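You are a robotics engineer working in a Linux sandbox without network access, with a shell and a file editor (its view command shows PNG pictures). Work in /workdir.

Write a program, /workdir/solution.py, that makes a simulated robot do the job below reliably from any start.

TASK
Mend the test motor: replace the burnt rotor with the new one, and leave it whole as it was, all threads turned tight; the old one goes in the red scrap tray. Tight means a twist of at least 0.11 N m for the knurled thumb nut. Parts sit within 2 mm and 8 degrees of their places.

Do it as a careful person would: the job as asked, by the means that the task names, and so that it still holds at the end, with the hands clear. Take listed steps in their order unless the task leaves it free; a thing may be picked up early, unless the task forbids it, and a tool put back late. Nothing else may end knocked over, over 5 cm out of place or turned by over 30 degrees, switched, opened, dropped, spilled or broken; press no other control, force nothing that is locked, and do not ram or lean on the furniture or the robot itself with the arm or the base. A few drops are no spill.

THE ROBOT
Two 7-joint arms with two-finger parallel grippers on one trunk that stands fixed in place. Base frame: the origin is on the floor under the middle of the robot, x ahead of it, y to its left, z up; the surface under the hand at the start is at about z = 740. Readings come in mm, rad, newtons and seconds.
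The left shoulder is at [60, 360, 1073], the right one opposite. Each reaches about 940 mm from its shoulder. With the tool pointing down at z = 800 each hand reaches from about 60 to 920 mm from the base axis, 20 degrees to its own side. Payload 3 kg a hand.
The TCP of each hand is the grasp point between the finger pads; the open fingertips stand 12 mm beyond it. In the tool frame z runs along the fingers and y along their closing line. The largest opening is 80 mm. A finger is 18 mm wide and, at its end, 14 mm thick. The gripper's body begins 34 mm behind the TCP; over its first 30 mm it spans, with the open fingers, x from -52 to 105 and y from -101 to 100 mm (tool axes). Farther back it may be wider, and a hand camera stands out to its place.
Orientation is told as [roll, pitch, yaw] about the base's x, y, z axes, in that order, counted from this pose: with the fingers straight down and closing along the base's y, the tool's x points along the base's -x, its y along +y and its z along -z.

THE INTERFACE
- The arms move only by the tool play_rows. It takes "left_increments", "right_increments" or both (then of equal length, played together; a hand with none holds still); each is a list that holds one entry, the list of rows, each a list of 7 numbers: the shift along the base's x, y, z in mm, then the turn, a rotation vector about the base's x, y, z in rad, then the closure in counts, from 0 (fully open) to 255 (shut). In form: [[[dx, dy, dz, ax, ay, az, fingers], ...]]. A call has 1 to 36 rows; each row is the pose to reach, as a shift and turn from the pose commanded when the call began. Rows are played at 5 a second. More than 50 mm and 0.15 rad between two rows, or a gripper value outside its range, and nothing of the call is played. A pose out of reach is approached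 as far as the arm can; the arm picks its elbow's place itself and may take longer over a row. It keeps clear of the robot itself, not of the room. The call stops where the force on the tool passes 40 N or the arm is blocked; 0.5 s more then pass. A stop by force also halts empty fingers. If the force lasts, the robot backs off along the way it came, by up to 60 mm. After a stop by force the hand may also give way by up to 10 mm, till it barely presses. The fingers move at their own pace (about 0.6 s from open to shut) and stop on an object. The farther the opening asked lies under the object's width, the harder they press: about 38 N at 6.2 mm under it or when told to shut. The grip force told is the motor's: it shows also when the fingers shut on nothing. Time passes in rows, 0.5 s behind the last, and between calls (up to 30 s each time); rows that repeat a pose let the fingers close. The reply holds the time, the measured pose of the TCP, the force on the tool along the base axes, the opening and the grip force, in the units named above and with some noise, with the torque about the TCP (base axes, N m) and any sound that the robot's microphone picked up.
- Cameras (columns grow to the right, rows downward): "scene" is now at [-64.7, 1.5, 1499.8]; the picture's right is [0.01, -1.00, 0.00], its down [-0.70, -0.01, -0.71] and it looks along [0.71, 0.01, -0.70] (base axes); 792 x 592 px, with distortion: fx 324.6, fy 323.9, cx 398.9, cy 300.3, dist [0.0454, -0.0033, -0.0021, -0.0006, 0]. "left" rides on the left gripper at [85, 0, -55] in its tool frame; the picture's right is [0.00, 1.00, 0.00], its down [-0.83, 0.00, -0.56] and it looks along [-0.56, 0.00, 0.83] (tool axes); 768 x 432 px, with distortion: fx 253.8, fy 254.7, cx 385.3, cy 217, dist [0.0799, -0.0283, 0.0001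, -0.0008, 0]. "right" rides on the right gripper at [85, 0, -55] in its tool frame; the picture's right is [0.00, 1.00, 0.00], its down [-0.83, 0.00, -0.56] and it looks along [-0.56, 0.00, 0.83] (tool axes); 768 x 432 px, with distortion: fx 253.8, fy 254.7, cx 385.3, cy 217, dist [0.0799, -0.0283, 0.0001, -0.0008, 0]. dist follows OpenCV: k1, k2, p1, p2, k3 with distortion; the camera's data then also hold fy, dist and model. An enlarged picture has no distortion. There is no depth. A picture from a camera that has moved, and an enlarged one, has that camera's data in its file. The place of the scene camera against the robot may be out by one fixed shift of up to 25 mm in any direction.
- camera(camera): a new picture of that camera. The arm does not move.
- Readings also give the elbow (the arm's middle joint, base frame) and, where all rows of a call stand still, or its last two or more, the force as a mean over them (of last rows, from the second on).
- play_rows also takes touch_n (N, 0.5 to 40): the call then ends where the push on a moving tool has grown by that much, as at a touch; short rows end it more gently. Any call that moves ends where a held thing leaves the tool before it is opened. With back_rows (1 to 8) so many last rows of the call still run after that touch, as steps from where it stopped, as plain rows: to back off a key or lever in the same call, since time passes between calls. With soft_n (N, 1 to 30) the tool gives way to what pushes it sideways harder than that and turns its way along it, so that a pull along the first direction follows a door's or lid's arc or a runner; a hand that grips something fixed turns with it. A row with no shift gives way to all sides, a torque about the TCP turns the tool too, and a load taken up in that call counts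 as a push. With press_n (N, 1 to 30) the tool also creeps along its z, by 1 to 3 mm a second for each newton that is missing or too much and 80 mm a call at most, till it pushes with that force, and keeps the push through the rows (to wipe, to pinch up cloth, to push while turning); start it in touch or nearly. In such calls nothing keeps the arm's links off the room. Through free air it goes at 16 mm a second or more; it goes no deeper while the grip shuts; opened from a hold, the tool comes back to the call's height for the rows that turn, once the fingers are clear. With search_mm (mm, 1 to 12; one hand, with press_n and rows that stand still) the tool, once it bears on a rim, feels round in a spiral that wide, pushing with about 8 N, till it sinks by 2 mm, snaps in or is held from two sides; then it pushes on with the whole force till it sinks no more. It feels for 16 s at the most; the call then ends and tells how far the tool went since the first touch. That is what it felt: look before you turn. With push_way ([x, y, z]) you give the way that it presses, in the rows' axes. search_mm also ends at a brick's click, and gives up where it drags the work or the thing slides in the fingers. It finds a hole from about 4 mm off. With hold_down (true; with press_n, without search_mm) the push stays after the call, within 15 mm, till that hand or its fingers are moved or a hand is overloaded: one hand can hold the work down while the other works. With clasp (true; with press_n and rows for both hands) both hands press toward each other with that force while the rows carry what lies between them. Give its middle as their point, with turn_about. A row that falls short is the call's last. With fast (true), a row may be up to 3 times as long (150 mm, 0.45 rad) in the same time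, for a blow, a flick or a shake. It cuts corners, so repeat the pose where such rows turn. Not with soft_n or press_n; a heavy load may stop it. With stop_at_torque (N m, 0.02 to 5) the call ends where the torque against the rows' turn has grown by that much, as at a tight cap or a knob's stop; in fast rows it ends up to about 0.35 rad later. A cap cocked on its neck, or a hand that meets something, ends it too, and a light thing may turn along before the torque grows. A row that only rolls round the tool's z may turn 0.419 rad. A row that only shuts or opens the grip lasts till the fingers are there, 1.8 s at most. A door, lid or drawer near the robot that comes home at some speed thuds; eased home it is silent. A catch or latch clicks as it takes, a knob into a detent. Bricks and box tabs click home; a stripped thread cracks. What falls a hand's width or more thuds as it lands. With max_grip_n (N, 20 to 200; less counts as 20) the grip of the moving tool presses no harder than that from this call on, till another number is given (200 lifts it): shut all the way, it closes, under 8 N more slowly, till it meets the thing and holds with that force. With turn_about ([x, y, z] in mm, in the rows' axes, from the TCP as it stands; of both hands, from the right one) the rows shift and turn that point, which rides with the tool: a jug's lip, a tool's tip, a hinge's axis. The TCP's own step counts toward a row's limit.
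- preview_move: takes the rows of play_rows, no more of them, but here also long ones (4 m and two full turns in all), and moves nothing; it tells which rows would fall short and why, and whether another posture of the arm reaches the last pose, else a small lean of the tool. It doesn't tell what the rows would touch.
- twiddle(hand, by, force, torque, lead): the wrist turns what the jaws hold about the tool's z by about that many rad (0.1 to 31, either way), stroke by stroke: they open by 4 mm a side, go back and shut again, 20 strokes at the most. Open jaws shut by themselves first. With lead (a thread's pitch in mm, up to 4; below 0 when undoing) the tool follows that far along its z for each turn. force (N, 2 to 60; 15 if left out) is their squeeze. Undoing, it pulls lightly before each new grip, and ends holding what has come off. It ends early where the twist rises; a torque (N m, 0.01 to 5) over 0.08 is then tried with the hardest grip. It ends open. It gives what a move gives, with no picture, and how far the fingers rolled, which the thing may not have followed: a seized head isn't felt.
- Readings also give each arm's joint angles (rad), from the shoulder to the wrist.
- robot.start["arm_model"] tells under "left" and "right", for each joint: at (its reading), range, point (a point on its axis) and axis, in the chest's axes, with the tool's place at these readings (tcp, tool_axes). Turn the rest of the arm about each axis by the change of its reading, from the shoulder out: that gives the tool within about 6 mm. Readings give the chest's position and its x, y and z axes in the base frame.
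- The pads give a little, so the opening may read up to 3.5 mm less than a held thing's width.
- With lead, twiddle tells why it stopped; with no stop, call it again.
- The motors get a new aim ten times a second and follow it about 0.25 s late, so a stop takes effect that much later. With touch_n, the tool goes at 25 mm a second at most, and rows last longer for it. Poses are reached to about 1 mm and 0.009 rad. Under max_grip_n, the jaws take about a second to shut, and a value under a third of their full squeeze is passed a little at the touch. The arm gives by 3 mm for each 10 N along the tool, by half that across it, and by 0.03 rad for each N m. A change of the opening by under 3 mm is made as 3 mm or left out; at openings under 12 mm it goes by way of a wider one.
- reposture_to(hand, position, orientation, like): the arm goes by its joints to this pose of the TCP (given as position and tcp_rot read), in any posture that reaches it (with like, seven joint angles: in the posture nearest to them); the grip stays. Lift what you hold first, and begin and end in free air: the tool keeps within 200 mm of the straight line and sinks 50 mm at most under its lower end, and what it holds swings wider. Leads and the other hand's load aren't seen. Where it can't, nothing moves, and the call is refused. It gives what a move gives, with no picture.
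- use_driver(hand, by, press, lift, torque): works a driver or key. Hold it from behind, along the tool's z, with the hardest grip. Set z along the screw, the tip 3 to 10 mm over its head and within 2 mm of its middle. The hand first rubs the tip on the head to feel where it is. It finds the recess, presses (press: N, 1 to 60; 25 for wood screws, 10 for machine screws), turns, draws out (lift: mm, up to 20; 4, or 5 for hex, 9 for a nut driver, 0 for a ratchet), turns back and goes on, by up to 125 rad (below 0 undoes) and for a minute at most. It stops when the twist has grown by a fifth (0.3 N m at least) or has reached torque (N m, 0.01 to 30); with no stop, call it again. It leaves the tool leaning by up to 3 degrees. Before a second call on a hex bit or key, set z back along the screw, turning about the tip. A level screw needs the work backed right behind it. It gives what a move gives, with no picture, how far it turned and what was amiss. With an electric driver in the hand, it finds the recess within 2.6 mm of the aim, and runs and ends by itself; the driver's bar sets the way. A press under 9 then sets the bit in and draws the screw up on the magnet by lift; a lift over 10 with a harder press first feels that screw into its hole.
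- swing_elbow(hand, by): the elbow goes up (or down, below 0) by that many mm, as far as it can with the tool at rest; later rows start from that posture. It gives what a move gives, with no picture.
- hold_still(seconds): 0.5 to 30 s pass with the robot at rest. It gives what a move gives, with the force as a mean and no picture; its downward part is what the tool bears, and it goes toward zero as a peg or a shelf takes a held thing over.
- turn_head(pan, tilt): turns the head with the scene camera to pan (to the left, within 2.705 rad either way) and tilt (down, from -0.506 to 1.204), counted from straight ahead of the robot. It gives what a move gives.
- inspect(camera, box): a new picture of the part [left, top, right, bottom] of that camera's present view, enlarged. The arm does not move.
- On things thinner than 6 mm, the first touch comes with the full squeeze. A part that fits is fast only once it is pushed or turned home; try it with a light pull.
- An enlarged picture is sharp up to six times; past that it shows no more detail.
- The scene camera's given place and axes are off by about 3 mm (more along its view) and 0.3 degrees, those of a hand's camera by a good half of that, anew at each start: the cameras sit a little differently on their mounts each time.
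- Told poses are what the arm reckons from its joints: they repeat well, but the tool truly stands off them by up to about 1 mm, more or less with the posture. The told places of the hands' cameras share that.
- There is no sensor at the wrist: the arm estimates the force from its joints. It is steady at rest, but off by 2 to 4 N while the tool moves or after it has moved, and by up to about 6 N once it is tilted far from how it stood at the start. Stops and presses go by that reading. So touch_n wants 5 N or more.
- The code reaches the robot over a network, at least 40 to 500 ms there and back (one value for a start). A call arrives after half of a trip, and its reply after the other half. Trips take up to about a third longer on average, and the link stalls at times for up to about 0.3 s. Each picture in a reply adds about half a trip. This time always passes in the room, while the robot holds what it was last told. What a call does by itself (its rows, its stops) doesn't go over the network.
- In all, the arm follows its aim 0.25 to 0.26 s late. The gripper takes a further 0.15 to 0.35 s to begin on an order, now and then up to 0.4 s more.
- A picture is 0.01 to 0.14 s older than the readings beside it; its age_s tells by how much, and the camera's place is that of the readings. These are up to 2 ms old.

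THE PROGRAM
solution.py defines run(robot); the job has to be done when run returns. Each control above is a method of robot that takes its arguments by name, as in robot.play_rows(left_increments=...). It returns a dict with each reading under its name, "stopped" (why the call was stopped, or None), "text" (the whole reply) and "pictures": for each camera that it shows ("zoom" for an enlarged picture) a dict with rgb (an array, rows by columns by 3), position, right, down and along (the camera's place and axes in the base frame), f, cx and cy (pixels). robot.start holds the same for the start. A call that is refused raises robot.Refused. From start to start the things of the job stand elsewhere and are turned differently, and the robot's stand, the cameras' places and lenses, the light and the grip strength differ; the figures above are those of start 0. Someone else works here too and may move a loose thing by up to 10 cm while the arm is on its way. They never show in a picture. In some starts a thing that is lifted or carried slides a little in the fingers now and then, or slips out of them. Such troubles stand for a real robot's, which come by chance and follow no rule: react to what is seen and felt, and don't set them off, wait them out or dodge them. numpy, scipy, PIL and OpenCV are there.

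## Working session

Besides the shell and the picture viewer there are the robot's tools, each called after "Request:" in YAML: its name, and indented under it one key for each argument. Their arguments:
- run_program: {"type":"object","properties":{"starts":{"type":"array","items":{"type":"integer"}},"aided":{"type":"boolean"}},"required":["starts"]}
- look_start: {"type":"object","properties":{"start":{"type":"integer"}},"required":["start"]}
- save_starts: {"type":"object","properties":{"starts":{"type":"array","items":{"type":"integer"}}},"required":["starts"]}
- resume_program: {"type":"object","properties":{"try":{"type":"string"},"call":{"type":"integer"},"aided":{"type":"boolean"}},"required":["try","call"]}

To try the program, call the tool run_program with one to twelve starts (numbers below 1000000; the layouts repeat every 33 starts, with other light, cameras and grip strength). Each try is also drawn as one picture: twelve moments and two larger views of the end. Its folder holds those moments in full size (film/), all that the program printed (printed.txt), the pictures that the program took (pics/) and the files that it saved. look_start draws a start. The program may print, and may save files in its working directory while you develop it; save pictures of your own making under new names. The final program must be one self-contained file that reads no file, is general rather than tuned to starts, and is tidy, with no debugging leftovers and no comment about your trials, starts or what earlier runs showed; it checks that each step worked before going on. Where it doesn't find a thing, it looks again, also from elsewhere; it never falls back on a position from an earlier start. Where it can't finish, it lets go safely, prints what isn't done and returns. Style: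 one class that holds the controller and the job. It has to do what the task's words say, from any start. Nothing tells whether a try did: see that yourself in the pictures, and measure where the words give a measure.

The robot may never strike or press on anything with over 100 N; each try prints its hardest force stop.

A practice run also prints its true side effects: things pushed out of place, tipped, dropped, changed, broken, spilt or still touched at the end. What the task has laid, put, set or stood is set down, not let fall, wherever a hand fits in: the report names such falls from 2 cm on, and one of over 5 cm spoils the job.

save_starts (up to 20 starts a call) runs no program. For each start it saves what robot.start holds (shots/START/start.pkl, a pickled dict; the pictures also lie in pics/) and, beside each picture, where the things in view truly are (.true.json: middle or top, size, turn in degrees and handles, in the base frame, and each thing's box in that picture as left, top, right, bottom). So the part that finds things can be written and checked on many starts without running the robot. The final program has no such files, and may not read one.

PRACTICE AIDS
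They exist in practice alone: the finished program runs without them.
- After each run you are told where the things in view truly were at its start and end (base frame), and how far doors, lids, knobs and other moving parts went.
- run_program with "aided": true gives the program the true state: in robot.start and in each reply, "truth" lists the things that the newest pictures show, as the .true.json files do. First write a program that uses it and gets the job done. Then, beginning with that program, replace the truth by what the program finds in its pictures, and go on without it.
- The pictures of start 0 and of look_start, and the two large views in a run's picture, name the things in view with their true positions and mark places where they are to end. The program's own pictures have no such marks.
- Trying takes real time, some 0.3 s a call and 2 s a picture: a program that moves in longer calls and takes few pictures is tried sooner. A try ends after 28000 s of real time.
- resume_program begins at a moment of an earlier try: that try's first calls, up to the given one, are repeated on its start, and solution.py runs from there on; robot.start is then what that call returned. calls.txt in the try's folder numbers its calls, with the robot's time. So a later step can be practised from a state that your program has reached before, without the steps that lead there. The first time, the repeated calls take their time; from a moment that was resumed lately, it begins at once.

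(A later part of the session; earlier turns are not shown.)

```bash
cd /workdir/dev; cat src/b_sight.py
```

```text
# ---- Pictures

def optics(picture):
    """The camera's data of a picture, with pixel centres at whole numbers."""
    return SimpleNamespace(place=np.array(picture["position"], float),
                           axes=np.array([picture["right"], picture["down"], picture["along"]], float),
                           focal=np.array([picture["f"], picture.get("fy", picture["f"])]),
                           middle=np.array([picture["cx"], picture["cy"]]) - 0.5,
                           dist=picture.get("dist", (0, 0)), size=np.array(picture["rgb"].shape[1::-1]))


def mounted(view, pose):
    """The same view with its camera at a pose."""
    return SimpleNamespace(**{**vars(view), "place": pose[0], "axes": pose[1].T})


def project(view, points):
    """The pixels of points, and their depths."""
    seen = (points - view.place) @ view.axes.T
    depth = seen[..., 2]
    flat = seen[..., :2] / np.maximum(depth, 1.0)[..., None]
    square = np.minimum((flat ** 2).sum(-1, keepdims=True), 2.5)
    return flat * (1 + view.dist[0] * square + view.dist[1] * square ** 2) * view.focal + view.middle, depth


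def rays(view, pixels):
    """The ways from the camera through pixels, per unit of depth."""
    bent = (pixels - view.middle) / view.focal
    flat = bent
    for _ in range(4):
        square = np.minimum((flat ** 2).sum(-1, keepdims=True), 2.5)
        flat = bent / (1 + view.dist[0] * square + view.dist[1] * square ** 2)
    return flat @ view.axes[:2] + view.axes[2]


def cast(origin, ways, scene):
    """For each ray the depth, the colour and the number of the first (shape, p, R) of the scene that it meets."""
    depth, colour, which = np.full(len(ways), np.inf), np.full(len(ways), ANY), np.full(len(ways), -1)
    for number, (shape, p, R) in enumerate(scene):
        near = np.flatnonzero(np.linalg.norm(np.cross(unit(ways), p - origin), axis=1) < shape.radius)
        normals = shape.normals @ R.T
        slope = ways[near] @ normals.T + 1e-12
        reach = (shape.offsets - normals @ (origin - p)) / slope
        enter = np.maximum.reduceat(np.where(slope < 0, reach, -np.inf), shape.first, 1)
        leave = np.minimum.reduceat(np.where(slope > 0, reach, np.inf), shape.first, 1)
        enter[(enter > leave) | (enter < 0)] = np.inf
        nearer = enter.min(1) < depth[near]
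        near, enter = near[nearer], enter[nearer]
        depth[near], colour[near], which[near] = enter.min(1), shape.colours[enter.argmin(1)], number
        bright = colour[near] == BRIGHT
        faces = np.abs(reach[nearer][bright] - depth[near[bright], None]).argmin(1)
        colour[near[bright]] = np.where(normals[faces, 2] > 0.6, PALE, ANY)
    return depth, colour, which


def outline(view, shape, p, R, spacing):
    """Points about so far apart on the shape's edges that face the camera, and the edges' ways."""
    facing = (shape.normals @ (R.T @ (view.place - p)) > shape.offsets)[shape.sides]
    a, b = (shape.ends[(facing[:, 0] != facing[:, 1]) | facing[:, 0] & shape.sharp] @ R.T + p).swapaxes(0, 1)
    ends = np.cumsum(np.linalg.norm(b - a, axis=1))
    along = np.arange(spacing / 2, ends[-1], spacing)
    edge = np.searchsorted(ends, along)
    way = unit(b - a)[edge]
    return b[edge] - way * (ends[edge] - along)[:, None], way


def ramp(value, none, full):
    return np.clip((value - none) / (full - none), 0, 1)


def tones(rgb):
    """Warmth, greenness and brightness; a colour cast shifts each by a constant."""
    red, green, blue = np.log(rgb + 6.0).transpose(2, 0, 1)
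    return np.dstack([red - blue, green - (red + blue) / 2, (red + green + blue) / 3])


def mat_tones(view):
    """The tones of the bench mat, from a view in which it fills most of the bench ahead."""
    ways = rays(view, np.stack(np.meshgrid(*(np.arange(0, n, 4) for n in view.size)), -1))
    on_top = view.place + ways * (TABLE - view.place[2]) / ways[..., 2:]
    return np.median(tones(view.rgb)[::4, ::4][(np.abs(on_top[..., :2] - (850, 0)) < (200, 500)).all(-1)], 0)


def colour_shares(rgb, mat):
    """How well each pixel goes with each colour, from 0 to 1, given the tones of the bench mat."""
    warmth, green, bright = (tones(rgb) - mat).transpose(2, 0, 1)
    thing, strong = ramp(warmth, 0.18, 0.36), ramp(warmth, 0.7, 1.0)
    hue = green / np.maximum(warmth - 0.5, 0.3)
    red, grey = ramp(hue, -0.2, -0.4), thing * (1 - strong)
    glare = ramp(rgb[..., 0], 235, 250) * ramp(rgb[..., 1] - rgb[..., 2], 8, 20)
    copper = strong * (1 - red) * ramp(hue, 0.24, 0.17)
    brass = np.maximum(ramp(warmth, 0.5, 0.75) * ramp(hue, 0.12, 0.2), glare)
    pale, dark = grey * ramp(bright, -0.5, -0.1), grey * ramp(bright, 0.3, -0.1)
    shares = 1 - thing, strong * red, copper, brass, pale, dark, grey, thing, np.ones_like(grey)
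    return np.dstack(shares).astype(np.float32)


def inside(view, pixels, depth, margin=0):
    return (depth > 20) & (pixels >= margin).all(-1) & (pixels <= view.size - 1 - margin).all(-1)


def nearest(view, pixels):
    """The row and the column of each point in the picture."""
    column, row = np.moveaxis(np.clip(pixels + 0.5, 0, view.size - 1).astype(int), -1, 0)
    return row, column


def backdrop(view, scene, stride=3):
    """The depth at each pixel if only the scene were there, and how well the picture goes with that."""
    grid = np.stack(np.meshgrid(*(np.arange(n)[1::stride] for n in view.size)), -1)
    depth, colour, which = cast(view.place, rays(view, grid.reshape(-1, 2)), scene + view.own)
    depth[(which < 0) | (which >= len(scene))] = 0
    rows, columns = (np.minimum(np.arange(n) // stride, m - 1) for n, m in zip(view.size[::-1], grid.shape))
    depth, colour = (a.reshape(grid.shape[:2])[rows][:, columns] for a in (depth, colour))
    return depth, np.take_along_axis(view.shares, colour[..., None], 2)[..., 0]


def skin(shape, R, rng, count):
    """Points on what shows of a shape's lowest 120 mm from above and in front, and their colours."""
    points, colours = [], []
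    corners = shape.ends.reshape(-1, 3) @ R.T
    for eye in (level(np.arange(6) * np.pi / 3) * 0.8 + UP) * 2000:
        ways = unit(rng.uniform(corners.min(0), corners.max(0), (3 * count, 3)) - eye)
        depth, colour, which = cast(eye, ways, [(shape, np.zeros(3), R)])
        points.append(eye + ways[which == 0] * depth[which == 0, None])
        colours.append(colour[which == 0])
    points, colours = np.concatenate(points), np.concatenate(colours)
    order = rng.permutation(np.flatnonzero((points[:, 2] < 120) & (points[:, 0] > -100)))[:count]
    return points[order], colours[order]


def search(views, scene, shape, key, rests, allowed, free):
    """Likely poses of a shape, best first. Trials start from the rests (a height and axes, turned about the
    vertical) at pixels of the key colour that the scene doesn't account for; free ones may then rise and tip."""
    rng = np.random.default_rng(0)
    behind = [backdrop(view, scene) for view in views]
    spread = np.array([1, 1, free, free, free, 1]) * np.repeat([shape.radius / 2, 1], 3)

    def evidence(p, R, points, colours):
        world = p[:, None] + points @ R.swapaxes(1, 2)
        weight, total = np.where(colours == key, 2.0, 1.0), 0.0
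        for view, (far, explained) in zip(views, behind):
            pixels, depth = project(view, world)
            at = nearest(view, pixels)
            gain = 1.7 * view.shares[(*at, colours)] - 0.7 - explained[at]
            total = total + (gain * (inside(view, pixels, depth) & (depth < far[at] + 5))) @ weight
        return np.where(allowed(p, R), total / weight.sum() / len(views), -9.0)

    found = []
    for height, rest in rests:
        points, colours = skin(shape, rest, rng, 500 if shape.radius > 200 else 150)
        p, R = np.zeros((0, 3)), np.zeros((0, 3, 3))
        for view, (far, explained) in zip(views, behind):
            seeds = np.argwhere((view.shares[..., key] - explained > 0.5) & (far > 0))[:, ::-1]
            if len(seeds) and key in colours:
                count = 6000 // len(views)
                ways, yaws = rays(view, rng.choice(seeds, count)), turn(rng.uniform(-np.pi, np.pi, (count, 1)) * UP)
                spots = (yaws @ rng.choice(points[colours == key], count)[..., None])[..., 0]
                places = view.place + ways * ((height + spots[:, 2] - view.place[2]) / ways[:, 2])[:, None] - spots
                keep = allowed(places, yaws)
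                p, R = np.concatenate([p, places[keep]]), np.concatenate([R, yaws[keep]])
        marks = evidence(p, R, points, colours)
        for _ in range(3):
            if not len(p) or marks.max() < -0.5:
                break
            at, axes = p[marks.argmax()], R[marks.argmax()]
            marks[(np.linalg.norm(p - at, axis=1) < shape.radius) & (R[:, :, 0] @ axes[:, 0] > 0.7)] = -9
            for size in 0.25 * 0.8 ** np.arange(12):
                steps = np.vstack([np.zeros(6), size * spread * rng.normal(size=(80, 6))])
                near_p, near_R = at + steps[:, :3], turn(steps[:, 3:]) @ axes
                gains = evidence(near_p, near_R, points, colours)
                at, axes = near_p[gains.argmax()], near_R[gains.argmax()]
            found.append((gains.max(), (at, axes @ rest)))
    return [pose for mark, pose in sorted(found, key=lambda entry: -entry[0])[:5] if mark > 0]


def edges(view, scene, shape, p, R, reach):
    """Looks for the shape's edges within reach of their places. For each point it returns how a change of pose
    moves it, how far off the edge is, how clear that edge is, and whether two colours should meet there."""
    scale = max(np.linalg.norm(p - view.place), 50) / view.focal[0]
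    points, ways = outline(view, shape, p, R, max(3 * scale, shape.radius / 80))
    pixels, depth = project(view, points)
    scene = scene + view.own + [(shape, p, R)]
    keep = np.flatnonzero(inside(view, pixels, depth, 4))
    keep = keep[cast(view.place, (points[keep] - view.place) / depth[keep, None], scene)[0] > depth[keep] - 0.3]
    if not len(keep):
        return np.zeros((0, 6)), *np.zeros((3, 0))
    points, ways, pixels = points[keep], ways[keep], pixels[keep]
    across = unit((project(view, points + 0.1 * ways)[0] - pixels + 1e-9) @ [[0, 1], [-1, 0]])
    slope = np.stack([((project(view, points + 0.1 * axis)[0] - pixels) * across).sum(1) * 10 for axis in EYE], 1)
    pitch = 1 / np.linalg.norm(slope, axis=1)
    colours = [cast(view.place, rays(view, pixels + side * across), scene)[1] for side in (-1.5, 1.5)]
    steps = np.arange(-int(reach / scale) - 5, int(reach / scale) + 6)
    lines = pixels[:, None] + steps[:, None] * across[:, None]
    rgb = cv2.remap(view.rgb, lines.astype(np.float32), None, cv2.INTER_LINEAR, borderMode=cv2.BORDER_REPLICATE)
    first, second = (view.shares[(*nearest(view, lines), colour[:, None])] for colour in colours)
    contrast = np.linalg.norm(rgb[:, 2:] - rgb[:, :-2], axis=-1)[:, 1:-1] / np.sqrt(rgb.sum(-1) + 30)[:, 2:-2]
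    index = np.arange(len(points))
    agrees = first[:, :-4] * second[:, 4:]
    best = (np.sqrt(contrast) * (agrees + 0.15) * np.exp(-(steps[2:-2] / steps[-1]) ** 2))[:, 1:-1].argmax(1) + 1
    for _ in range(2):
        best = np.clip(best + contrast[index[:, None], best[:, None] + [-1, 0, 1]].argmax(1) - 1, 1, len(steps) - 6)
    before, peak, after = contrast[index[:, None], best[:, None] + [-1, 0, 1]].T
    off = steps[best + 2] + np.clip((after - before) / np.maximum(4 * peak - 2 * before - 2 * after, 1e-6), -1, 1)
    clear = ramp(peak, 0.15, 0.8) * (peak >= np.maximum(before, after)) * (0.8 * agrees[index, best] + 0.2)
    return (np.c_[slope, np.cross(points - p, slope)] * pitch[:, None], off * pitch, clear,
            (colours[0] != colours[1]).astype(float))


def fit(views, scene, shape, pose, spread, reach=4.0, axes=EYE):
    """Fits a shape to the edges in the views; spread is the doubt in the pose's shift and turn, by these axes.
    Returns the pose and the share of its outline that was found."""
    p, R = pose
    axes = np.kron(np.eye(2), axes)
    trust = axes / np.square(spread) @ axes.T
    pixel = min(np.linalg.norm(p - view.place) / view.focal[0] for view in views)
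    for reach in reach * np.array([1, 0.6, 0.3, 0.15]):
        seen = [edges(view, scene, shape, p, R, reach) for view in views]
        effect, off, clear, border = map(np.concatenate, zip(*seen))
        weight = clear * (0.4 + 0.6 * border) * 30 / max(len(off), 150) / max(pixel, 0.2) ** 2
        step, strayed = np.zeros(6), np.r_[p - pose[0], rotvec(R @ pose[1].T)]
        for width in max(reach, 2 * pixel) * np.array([1, 0.7, 0.5, 0.4]):
            rows = effect.T * weight / (1 + ((off - effect @ step) / width) ** 2) ** 2
            step = np.linalg.solve(rows @ effect + trust, rows @ off - trust @ strayed)
        p, R = p + step[:3], turn(step[3:]) @ R
    found = clear * (np.abs(off - effect @ step) < 0.5 + 1.5 * pixel)
    share = 0.5 + 0.5 * border
    return (p, R), found @ share / max(share.sum(), 15)


def best_fit(views, scene, shape, poses, spread, reach=4.0, axes=EYE, margin=0.12):
    """Like fit, but from many poses, as a shape's edges are easily mistaken for each other. The first pose counts
    unless another one does better by the margin."""
    trials = [fit(views, scene, shape, pose, spread, reach, axes) for pose in poses]
    best = max(trials, key=lambda trial: trial[1] + margin * (trial is trials[0]))
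    return best if best is trials[0] else fit(views, scene, shape, best[0], spread, reach, axes)


def pad_shape(opening):
    """The sides of the pads and their backing that face the hand's camera."""
    return solid([piece for side in (-1, 1) for colour, inner, outer in ((DARK, 0, 9.4), (PALE, 9.4, 14.2))
                  for low, high in [sorted((side * (opening / 2 + inner), side * (opening / 2 + outer)))]
                  for piece in block(colour, (8.9, low, -6), (9, high, 8.9))])


def finger_shape(opening):
    return solid(paired(block(DARK, (-9, opening / 2, -6), (9, opening / 2 + 14.5, 10))
                        + block(PALE, (-11, opening / 2, -60), (11, 75, -6))))
```

```bash
cd /workdir/dev; cat src/c_motion.py
```

```text
class MotorRepair:
    def __init__(self, robot):
        self.robot = robot
        self.state = robot.start
        self.arms = {hand: self.arm_model(hand) for hand in HANDS}
        self.cameras = {hand: self.camera_model(hand) for hand in HANDS}
        self.aim = {hand: self.pose(hand) for hand in HANDS}
        self.free_moves = {hand: 1 for hand in HANDS}
        self.opening = {hand: 50.0 for hand in HANDS}
        self.held = {hand: None for hand in HANDS}
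        self.working = HANDS[0]
        self.things = {"table": (UP * TABLE, EYE)}
        self.missing = {name: (AHEAD, EYE) for name in ("leaflet", "tray", "whole", "holder", "new rotor")}
        self.turned = {nut: TURNS for nut in NUTS}
        self.laid = set()
        self.failed = []

    # ---- The arms' model

    def arm_model(self, hand):
        told = self.robot.start["arm_model"][hand]
        chest, axes = np.array(self.state["chest position"]), np.array(self.state["chest axes"])
        arm = {"at": np.array(told["at"]), "range": np.array(told["range"]),
               "point": told["point"] @ axes + chest, "axis": unit(told["axis"] @ axes),
               "tcp": told["tcp"] @ axes + chest, "tool": (told["tool_axes"] @ axes).T}
        arm["middle"] = arm["range"][6].mean()
        R, t = self.chain(arm, np.zeros(7))
        balls = R[5] @ arm["point"][5] + t[5] + LINKS[:, 1:4] * [1, -SIDE[hand], 1]
        arm["balls"] = np.einsum("kji,kj->ki", R[LINKS[:, 0]], balls - t[LINKS[:, 0]])
        return arm

    @staticmethod
    def chain(arm, q):
        """How each link has turned and shifted from the model's posture at the joint angles q."""
        steps = turn((arm["axis"] * (q - arm["at"])[..., None]).reshape(-1, 3)).reshape(*q.shape, 3, 3)
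        R, t = [EYE], [np.zeros(3)]
        for i in range(7):
            R.append(R[-1] @ steps[..., i, :, :])
            t.append(t[-1] + (R[-2] - R[-1]) @ arm["point"][i])
        return np.stack(R[1:], -3), np.stack(t[1:], -2)

    def balls(self, hand, q):
        R, t = self.chain(self.arms[hand], q)
        link = LINKS[:, 0]
        return np.einsum("...kij,kj->...ki", R[..., link, :, :], self.arms[hand]["balls"]) + t[..., link, :]

    def miss(self, hand, q, p, R):
        """The way from the tool to the pose (in m and rad) and what each joint does to the tool."""
        arm = self.arms[hand]
        turns, shifts = self.chain(arm, q)
        last = turns[..., 6, :, :]
        tcp = last @ arm["tcp"] + shifts[..., 6, :]
        axes = np.einsum("...kij,kj->...ki", turns, arm["axis"])
        points = np.einsum("...kij,kj->...ki", turns, arm["point"]) + shifts
        error = np.concatenate([(p - tcp) / 1000, rotvec(R @ (last @ arm["tool"]).swapaxes(-1, -2))], -1)
        return error, np.concatenate([np.cross(axes, tcp[..., None, :] - points) / 1000, axes], -1)

    @staticmethod
    def joint_step(error, effect):
        step = (effect @ np.linalg.solve(effect.swapaxes(-1, -2) @ effect + 1e-5 * np.eye(6), error[..., None]))[..., 0]
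        return step * 0.3 / np.maximum(np.abs(step).max(-1, keepdims=True), 0.3)

    def joint_room(self, hand, q):
        """How far the posture is from a joint's end, a stretched elbow and a straight wrist."""
        low, high = self.arms[hand]["range"].T
        return np.minimum(np.minimum(q - low, high - q).min(-1), np.minimum(q[..., 3] - 0.55, q[..., 5] - 0.25))

    def postures(self, hand, p, R):
        """Joint angles with the elbow up for many poses, and their joint room (below 0: out of reach)."""
        arm = self.arms[hand]
        q = np.tile([0, 0.6, 0, 1.5, 0, 1.0, 0], (len(p), 1))
        out = p - arm["point"][0]
        q[:, 0] = np.arctan2(out[:, 1], out[:, 0]) * arm["axis"][0, 2]
        error, effect = self.miss(hand, q, p, R)
        q[:, 6] = (error[:, 3:] * effect[:, 6, 3:]).sum(1)
        for _ in range(25):
            error, effect = self.miss(hand, q, p, R)
            effect[:, 2] = 0
            q += self.joint_step(error, effect)
            q[:, 3] = np.maximum(q[:, 3], 0.55)
        q[:, 6] = arm["middle"] + wrap(q[:, 6] - arm["middle"])
        room = np.minimum(self.joint_room(hand, q), 2.6 - np.abs(q[:, 4]))
        return q, np.where(np.abs(error).max(1) < 5e-4, room, -1.0)

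    def crossing(self, hand, start, end):
        """Poses on a straight line at which the tool stands as it would if the joints moved evenly."""
        arm, q, last = self.arms[hand], self.joints(hand), self.postures(hand, *stacked([end]))[0][0]
        count = int(np.abs(last - q).max() / 0.7) + 2
        axes = self.chain(arm, np.linspace(q, last, count))[0][:, 6] @ arm["tool"]
        return [start, *list(zip(np.linspace(start[0], end[0], count), axes))[1:-1], end]

    def trace(self, hand, q, poses):
        """The joint angles that the robot will take along the poses, or None where it can't follow."""
        path = []
        for p, R in poses:
            for _ in range(3):
                error, effect = self.miss(hand, q, p, R)
                q = q + self.joint_step(error, effect)
            if np.abs(error).max() > 2e-3 or self.joint_room(hand, q) < -0.02:
                return None
            path.append(q)

    # ---- Clearance

    def scene(self, *skip):
        return [(SHAPES[name], *pose) for name, pose in self.things.items() if name not in skip]

    def obstacles(self, *skip):
        return np.concatenate([placed(shape.boxes, p, R) for shape, p, R in self.scene(*skip)])

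    def arm_boxes(self, hand):
        balls = list(zip(self.balls(hand, self.joints(hand)), LINKS[:, 4]))[2::2]
        return np.concatenate([placed(hand_boxes(80), *self.pose(hand)),
                               boxes(*[(middle - radius, middle + radius) for middle, radius in balls])])

    def arm_gap(self, hand, q, around):
        """The arm's least gap in each posture; it counts a third, as the arm's shape is less sure."""
        return (point_gap(self.balls(hand, q), around).min(-1) - LINKS[:, 4]).min(-1) / 3

    @staticmethod
    def tool_gap(shape, p, R, around, bonus=0.0):
        """The least gap of boxes that ride with the tool, at each pose; a gap to what lies beneath gets the bonus."""
        near = around[point_gap(p, around).min(0) < 200]
        if not len(near):
            return np.full(len(p), 99.0)
        shape = placed(shape, p, R)
        beneath = heights(near)[1] < heights(shape)[0][..., None] - 1
        return (box_gap(shape, near) + bonus * beneath).min((1, 2))

    def rate(self, hand, poses, opening, *skip, least=0.0):
        """A mark for each of the tool's poses, about the clearance in mm, and the wrist's angle there."""
        p, R = poses
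        marks, wrists, around = np.full(len(p), -99.0), np.zeros(len(p)), self.obstacles(*skip)
        for i in range(0, len(p), 200):
            gaps = self.tool_gap(hand_boxes(opening), p[i:i + 200], R[i:i + 200], around, 10.0)
            ok = np.flatnonzero(gaps > least)
            if len(ok):
                q, room = self.postures(hand, p[i + ok], R[i + ok])
                reach = np.minimum(self.arm_gap(hand, q, around), 50 * room)
                marks[i + ok], wrists[i + ok] = np.where(reach > 1, np.minimum(gaps[ok], reach), -99), q[:, 6]
        return marks, wrists

    def rate_with_ways(self, hand, poses, opening, *skip, least=0.0):
        """Like rate, but for the ways to each pose as well, along the tool and from above."""
        marks, wrists = self.rate(hand, poses, opening, *skip, least=least)
        ok = np.flatnonzero(marks > least)
        tools = poses[0][ok], poses[1][ok]
        ways = [np.concatenate(parts) for parts in zip(backed(tools, 25), backed(tools, 50), raised(tools, 40))]
        marks[ok] = np.minimum(marks[ok], self.rate(hand, ways, opening, *skip, least=least)[0].reshape(3, -1).min(0))
        return marks, wrists

    # ---- Moving

    def call(self, control, **arguments):
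        self.state = getattr(self.robot, control)(**arguments)
        return self.state["stopped"]

    def pose(self, hand):
        return (np.array(self.state[hand + "_position"], float),
                Rotation.from_euler("xyz", self.state[hand + "_tcp_rot"]).as_matrix() @ DOWN)

    def joints(self, hand):
        return np.array(self.state[hand + "_joint angles"], float)

    def width(self, hand):
        return self.state[hand + "_gripper_width"]

    def row(self, hand, shift=(0, 0, 0), spin=(0, 0, 0)):
        return [*map(float, shift), *map(float, spin), float(np.clip((80 - self.opening[hand]) * 255 / 80, 0, 255))]

    def reset_aim(self, hand):
        self.aim[hand], self.free_moves[hand] = self.pose(hand), 1

    def rows(self, hand, rows, **options):
        """Plays rows and keeps track of the pose commanded, which the measured one scatters round."""
        p, R = self.aim[hand]
        p, R = p + rows[-1][:3], turn(rows[-1][3:6]) @ R
        stopped = self.call("play_rows", **{hand + "_increments": [rows]}, **options)
        at, axes = self.pose(hand)
        if stopped or "press_n" in options or np.linalg.norm(at - p) > 2:
            self.reset_aim(hand)
        else:
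            share = max(1 / self.free_moves[hand], 0.2)
            self.aim[hand] = p + share * (at - p), turn(share * rotvec(axes @ R.T)) @ R
            self.free_moves[hand] += 1
        load = self.held[hand]
        if load and (self.width(hand) < load.width / 2 or "left the tool" in (stopped or "")):
            self.held[hand] = None
            self.lose(load.name, compose((at, axes), inverse(load.pose)), "has slipped from the fingers")
        return stopped

    def play(self, hand, poses, **options):
        """Goes through the poses. A stop is a fault, unless a touch was reckoned with."""
        for i in range(0, len(poses), 21):
            at, axes = self.aim[hand]
            rows = [self.row(hand, p - at, rotvec(R @ axes.T)) for p, R in poses[i:i + 21]]
            stopped = self.rows(hand, rows, **options)
            if stopped and "touch_n" in options:
                return
            if stopped:
                self.missing.update({name: self.things[name] for name in BIG_THINGS if name in self.things})
                raise RuntimeError("the %s arm was stopped: %s" % (hand, stopped))

    def move(self, hand, pose, step=40.0, **options):
        self.play(hand, line(self.aim[hand], pose, step), **options)

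    def feel(self, hand, pose, step=3.0):
        """Goes slowly to a pose, but no farther than a touch; returns the distance left."""
        self.move(hand, pose, step, touch_n=10)
        return apart(self.pose(hand), pose)[0]

    def jaws(self, hand, opening):
        self.opening[hand] = opening
        self.rows(hand, [self.row(hand)])

    def route(self, hand, goal):
        """The lowest way to the pose that is clear of everything, or None."""
        start, q, load = self.aim[hand], self.joints(hand), self.held[hand]
        shape, step = hand_boxes(max(self.opening[hand], self.width(hand))), 25.0 if load else 40.0
        if load:
            shape = np.concatenate([shape, placed(SHAPES[load.name].boxes, *inverse(load.pose))])
        around = np.concatenate([self.obstacles(), self.arm_boxes(HANDS[hand == "left"])])
        best, best_gap = None, 0.0
        lowest = max(start[0][2], goal[0][2])
        above = [TABLE + height for height in (70, 110, 145, 190, 240, 330, 400) if TABLE + height > lowest + 10]
        for height in [None, lowest] + above:
            up, over = ((np.append(p[:2], height or p[2]), R) for p, R in (start, goal))
            corners = [start, *self.crossing(hand, up, over), goal]
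            poses = [pose for a, b in zip(corners, corners[1:]) for pose in line(a, b, step)]
            path = self.trace(hand, q, poses)
            if path is None:
                continue
            gaps = np.minimum(self.arm_gap(hand, np.vstack([q, path]), around),
                              self.tool_gap(shape, *stacked([start] + poses), around))
            clear = gaps[1:].min() >= min(gaps[0] - 0.5, max(gaps[-1] - 0.5, -4), 0)
            gap = clear * (gaps.min() - min(gaps[0], gaps[-1], 15.0) + 15.0)
            if gap >= 14:
                return poses
            if gap > best_gap:
                best, best_gap = poses, gap
        return best

    def back_off(self, hand):
        """Goes to the rest pose or, if there is no clear way to it, up."""
        self.play(hand, self.route(hand, REST_POSE[hand]) or line(self.aim[hand], raised(self.aim[hand], 40)))

    def rise(self, hand):
        self.move(hand, raised(self.aim[hand], max(REST_POSE[hand][0][2] - self.aim[hand][0][2], 0)))

    def untangle(self, hand):
        """Takes an arm up and then, by its joints, to the rest pose with the elbow up."""
        p, R = REST_POSE[hand]
        self.attempt(self.rise, hand)
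        if self.aim[hand][0][2] > p[2] - 60:
            like = self.postures(hand, p[None], R[None])[0][0]
            self.call("reposture_to", hand=hand, position=p.tolist(), orientation=[0, 0, 0], like=like.tolist())
            self.reset_aim(hand)

    def travel(self, hand, *goals):
        """Goes through free air to the first of the poses that it finds a way to, and returns its number."""
        for way_out in (self.back_off, self.untangle, None):
            if abs(self.joints(hand)[2]) > 0.35:
                self.call("swing_elbow", hand=hand, by=300)
            for number, goal in enumerate(goals[:6]):
                poses = self.route(hand, goal)
                if poses:
                    self.play(hand, poses)
                    return number
            if way_out:
                way_out(hand)
        raise RuntimeError("the %s arm finds no clear way" % hand)

    def take_turn(self, hand):
        """Gets the other arm out of the way."""
        other, self.working = HANDS[hand == "left"], hand
        if apart(self.aim[other], REST_POSE[other])[0] > 20:
            self.travel(other, REST_POSE[other])
```

```bash
cd /workdir/dev; cat src/d_look.py
```

```text
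    # ---- Looking

    def camera_model(self, hand):
        lens = optics(self.state["pictures"][hand])
        mount = compose(inverse(self.pose(hand)), (lens.place, lens.axes.T))
        return SimpleNamespace(lens=lens, told=mount, mount=mount, mat=None)

    def picture(self, hand, point=None, size=0.0):
        """A view from the hand's camera: all that it sees, or a field of that size round a point."""
        camera, load = self.cameras[hand], self.held[hand]
        if point is None:
            picture = self.robot.camera(camera=hand)["pictures"][hand]
        else:
            lens = mounted(camera.lens, compose(self.pose(hand), camera.mount))
            pixel, depth = project(lens, point)
            half = np.clip(lens.focal[1] * size / 2 / max(depth, 50), 36, lens.size[1] / 2)
            pixel = np.clip(pixel, half, lens.size - half)
            box = [*map(float, pixel - half), *map(float, pixel + half)]
            picture = self.robot.inspect(camera=hand, box=box)["pictures"]["zoom"]
        view = optics(picture)
        view.tool = compose((view.place, view.axes.T), inverse(camera.told))
        view = mounted(view, compose(view.tool, camera.mount))
        view.own = [(finger_shape(self.width(hand)), *view.tool)]
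        if load:
            view.own.append((SHAPES[load.name], *compose(view.tool, inverse(load.pose))))
        view.rgb = cv2.GaussianBlur(picture["rgb"].astype(np.float32), (0, 0), 0.8)
        if camera.mat is None:
            camera.mat = mat_tones(view)
        view.shares = colour_shares(view.rgb, camera.mat)
        return view

    def calibrate(self, hand):
        """Finds the true mount of a hand's camera from where it sees the pads."""
        view, shape = self.picture(hand, self.aim[hand][0], 60), pad_shape(self.width(hand))
        view.own, (p, R) = [], view.tool
        shifts = np.mgrid[-4:5:2, -4:5:2, -3:4:3].reshape(3, -1).T @ view.axes
        tool, quality = max((fit([view], [], shape, (p + shift, R), [3] * 3 + [0.003] * 3, 2.5) for shift in shifts),
                            key=lambda result: result[1])
        if quality > 0.25:
            self.cameras[hand].mount = compose(inverse(tool), (view.place, view.axes.T))

    def survey(self):
        """A view of the bench from each hand."""
        for hand in sorted(HANDS, key=lambda hand: SIDE[hand] * self.aim[hand][0][1]):
            self.travel(hand, SURVEY_POSE[hand])
        views = []
        for hand, camera in self.cameras.items():
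            view = self.picture(hand)
            if camera.mount is camera.told:
                self.calibrate(hand)
            views.append(mounted(view, compose(view.tool, camera.mount)))
        return views

    def lookout(self, point, height, views=()):
        """Takes a hand to where it sees the point from so high, and from a side that the views don't show."""
        poses = [backed((point, slanted(azimuth, tilt)), height / np.cos(tilt))
                 for tilt in (0, -0.35, 0.35, -0.7) for azimuth in np.arange(12) * np.pi / 6]
        eyes = compose(stacked(poses), self.cameras[self.working].mount)[0]
        fresh = np.min([np.full(len(eyes), 150)] + [np.linalg.norm(eyes - view.place, axis=1) for view in views], 0)
        unhidden = cast(point + UP * 5, eyes - point, self.scene())[0] > 1
        worth = fresh / 30 + 8 * unhidden + 8 * unit(eyes - point)[:, 2]
        choices = []
        for hand in HANDS:
            marks, wrists = self.rate(hand, stacked(poses), 50)
            effort = np.abs(wrists - self.joints(hand)[6]) / 3 + 2 * (hand != self.working)
            gains = np.minimum(marks, 12) + worth - effort
            choices += [(gains[number], hand, number) for number in np.flatnonzero(marks > 4)]
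        if not choices:
            return None
        hand = max(choices)[1]
        self.take_turn(hand)
        self.travel(hand, *[poses[number] for _, which, number in sorted(choices, reverse=True) if which == hand])
        return hand

    def settled(self, name, pose):
        """The pose nearest to the given one in which a part lies flat on what is under it."""
        p, R = squared(name, pose)
        rest = max((rest for rest, _ in RESTS[kind(name)]), key=lambda rest: rest[2] @ R[2])
        R = turn(swing(R @ rest[2], UP)) @ R
        depth = cast(p + UP * 6, -UP[None], self.scene(name))[0][0]
        return raised((p, R), 6 - min(depth, p[2] + 6 - TABLE) + foot(SHAPES[name], R))

    def spot(self, name, views, near=AHEAD, within=600):
        """Poses near a place at which a thing may lie, each with how well it fits the views; the best first."""
        shape, scene, around = SHAPES[name], self.scene(name), self.obstacles(name)

        def allowed(p, R):
            if name == "leaflet":
                return (np.abs(p[:, 0] - 600) < 150) & (np.abs(p[:, 1]) < 400) & (R[:, 0, 0] > 0.8)
            on_motor = name in SEATS and np.linalg.norm((p - self.things["motor"][0])[:, :2], axis=1) < 70
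            return ((np.abs(p[:, :2] - (780, 0)) < (300, 540)).all(1) & ((p[:, 2] < TABLE + 55) | on_motor)
                    & (np.linalg.norm((p - near)[:, :2], axis=1) < within))

        def sunk(pose):
            cores = placed(shape.boxes, *squared(name, pose))
            cores[:, 1] *= 0.7
            return box_gap(cores, around).min() < -2.5

        def in_sight(pose):
            corners, shares = shape.ends[:, 0] @ pose[1].T + pose[0] + 3 * UP, []
            for view in views:
                shown = corners[inside(view, *project(view, corners))]
                shares.append((cast(view.place, shown - view.place, scene)[0] > 1).sum() / max(len(shown), 1))
            return ramp(max(shares), 0, 0.7)

        if name not in SEATS:
            found = []
            for pose in search(views, scene, shape, KEYS[name], [(TABLE, EYE)], allowed, 0):
                for reach in np.clip(shape.radius / np.array([5, 8, 12]), 4, 50):
                    pose, quality = fit(views, scene, shape, pose, (reach, reach, 0.5, 0.003, 0.003, 0.2), reach)
                found.append((pose, quality * in_sight(pose)))
            return sorted(found, key=lambda result: -result[1])
        rests = [(TABLE + top + foot(shape, R), R) for R, _ in RESTS[kind(name)] for top in (0, 12, 70, 102)]
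        if kind(name) == "rotor":
            rests += [(TABLE + foot(shape, R), R) for R in PROPPED]
        poses = search(views, scene, shape, KEYS[name], rests, allowed, 0.5)
        if kind(name) != "bridge":
            poses += [(p, R @ DOWN) for p, R in poses]
        found, rocking = [], [ROCKING[kind(name)] / 2] * 2
        for pose in poses:
            loose, quality = fit(views, scene, shape, pose, (10, 10, 5, 0.15, 0.15, 0.2), 6)
            flat, flat_quality = fit(views, scene, shape, self.settled(name, loose), (10, 10, 0.5, *rocking, 0.2), 4)
            propped = box_gap(placed(shape.boxes, *loose), self.obstacles(name, "table")).min() < 3
            quality = (quality - 0.05) * propped
            pose, quality = (loose, quality) if quality > flat_quality else (flat, flat_quality)
            found.append((pose, quality * in_sight(pose) / (1 + 2 * sunk(pose))))
        if allowed(self.seat(name)[0][None], None)[0]:
            found.append(fit(views, scene, shape, raised(self.seat(name), 3), (2, 2, 5, 0.1, 0.1, 0.05), 6))
        return sorted(found, key=lambda result: -result[1])

    def find(self, name, views):
        """Looks for a missing thing in the views, then in new ones from ever farther round its last place.
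        What seems to be a part is looked at from close by before it is believed."""
        last, radius, checked = self.missing[name][0], SHAPES[name].radius, []
        for shift in [(0, 0)] * 4 + [(0, 220), (0, -220), (130, 0), (-90, 130), (-90, -130), (0, 400), (0, -400)]:
            found = self.spot(name, views[-3:]) if len(views) > 1 else []
            if found and name in SEATS:
                place = max(found, key=lambda result: result[1] - np.linalg.norm(result[0][0] - last) / 2000
                            - sum(0.3 for old in checked if np.linalg.norm(result[0][0] - old) < radius))[0][0]
                checked.append(place)
                hand = self.lookout(place, 100, views[-2:])
                close = [self.picture(hand, place, 2 * radius + 50)] if hand else []
                found = self.spot(name, close + views[-2:], place, radius + 20)
            if found and found[0][1] > 0.4:
                return found[0][0]
            point = np.clip(last + (*shift, 0), (620, -420, TABLE), (900, 420, TABLE))
            hand = self.lookout(point, 200 if name in SEATS else 340, views)
            if hand:
                views.append(self.picture(hand))
        raise RuntimeError("the %s is nowhere to be seen" % name)

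    def find_missing(self):
        views = [] if set(self.missing) <= set(SEATS) else self.survey()
        for name in list(self.missing):
            p, R = self.find(name, views)
            before = self.missing.pop(name)[1]
            if name in ("bridge", "whole") and np.trace(before.T @ R @ FLIP) > np.trace(before.T @ R):
                R = R @ FLIP
            if name == "whole":
                self.things["motor"] = p, turn(swing(R[:, 2], UP)) @ R
                self.working = "left" if p[1] > 0 else "right"
                self.things.update({part: self.seat(part) for part in SEATS if part != "new rotor"})
            else:
                self.things[name] = squared(name, (p, R)) if name in SEATS else (p, R)

    def lose(self, name, pose, why="is not where it was"):
        self.things.pop(name, None)
        self.missing[name] = pose
        raise RuntimeError("the %s %s" % (name, why))

    def seat(self, name):
        return compose(self.things["motor"], (np.array(SEATS[name], float), EYE))

    def height(self, name):
        """How high a part stands over its seat; infinite unless it is on the motor and in line with the seat."""
        if name not in self.things:
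            return np.inf
        p, R = compose(inverse(self.seat(name)), self.things[name])
        return p[2] if np.hypot(*p[:2]) < (9 if name in NUTS else 5) and R[2, 2] > 0.98 else np.inf

    def see_motor(self, view, *skip):
        """Fits the motor anew, as each hand sees it a little elsewhere, and moves the parts on it along."""
        p, R = old = self.things["motor"]
        parts = {name: compose(inverse(old), self.things[name]) for name in SEATS if self.height(name) < np.inf}
        seated = [name for name in parts if name not in skip and self.height(name) < 3]
        shape = solid(PIECES["motor"] + [piece for name in seated for piece in moved(PIECES[name], SEATS[name])])
        poses = [(np.append(p[:2], TABLE) + R[:, 1] * shift, R) for shift in (0, 3, -3)]
        (p, R), quality = best_fit([view], self.scene("motor", *seated), shape, poses, (2, 2, 1, 0.001, 0.001, 0.01),
                                   margin=0.04)
        if quality > 0.25:
            pose = p, turn(swing(R[:, 2], UP)) @ R
            self.things.update({name: compose(pose, at) for name, at in parts.items()}, motor=pose)

    def look(self, hand, name):
        """Sees where a part stands now, and returns how far that is from where it was thought to be."""
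        before, shape = self.things[name], SHAPES[name]
        if self.height(name) < np.inf:
            view = self.picture(hand, raised(self.things["motor"], 90)[0], 115)
            self.see_motor(view, name)
            poses, spread = [self.things[name]], (0.3, 0.3, 3, 0.01, 0.01, 0.01)
        else:
            view = self.picture(hand, before[0], 2 * shape.radius + 30)
            shifts = [level(step * np.pi / 6) * shape.radius * (1 + step % 2) / 6 for step in range(12)]
            poses = [before] + [(before[0] + shift, before[1]) for shift in shifts]
            spread = (5, 5, 1, *[ROCKING[kind(name)]] * 2, 0.2)
        pose, quality = best_fit([view], self.scene(name), shape, poses, spread, 6)
        if quality < 0.35:
            self.lose(name, before)
        self.things[name] = squared(name, pose)
        return np.linalg.norm(pose[0] - before[0]) + apart(pose, before)[1] * shape.radius

    def see_load(self, hand, view, *others):
        """Sees how the held part sits in the fingers: as thought, slid from there, or as in one of the other poses
        of the tool in its frame. Returns whether it could be made out."""
        load, shape = self.held[hand], view.own.pop()[0]
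        guesses = [load.pose, *others] + [compose(load.pose, slide) for slide in SLIDES]
        poses = [compose(view.tool, inverse(guess)) for guess in guesses]
        pose, quality = best_fit([view], self.scene(), shape, poses, (1, 0.3, 2, 0.01, 0.08, 0.01), 6, view.tool[1])
        if quality > 0.3:
            load.pose = compose(inverse(pose), view.tool)
        view.own.append((shape, *compose(view.tool, inverse(load.pose))))
        return quality > 0.3

    def look_at_load(self, hand, *others):
        load = self.held[hand]
        middle = compose(self.aim[hand], inverse(load.pose))[0]
        return self.see_load(hand, self.picture(hand, middle, 2 * SHAPES[load.name].radius + 30), *others)
```

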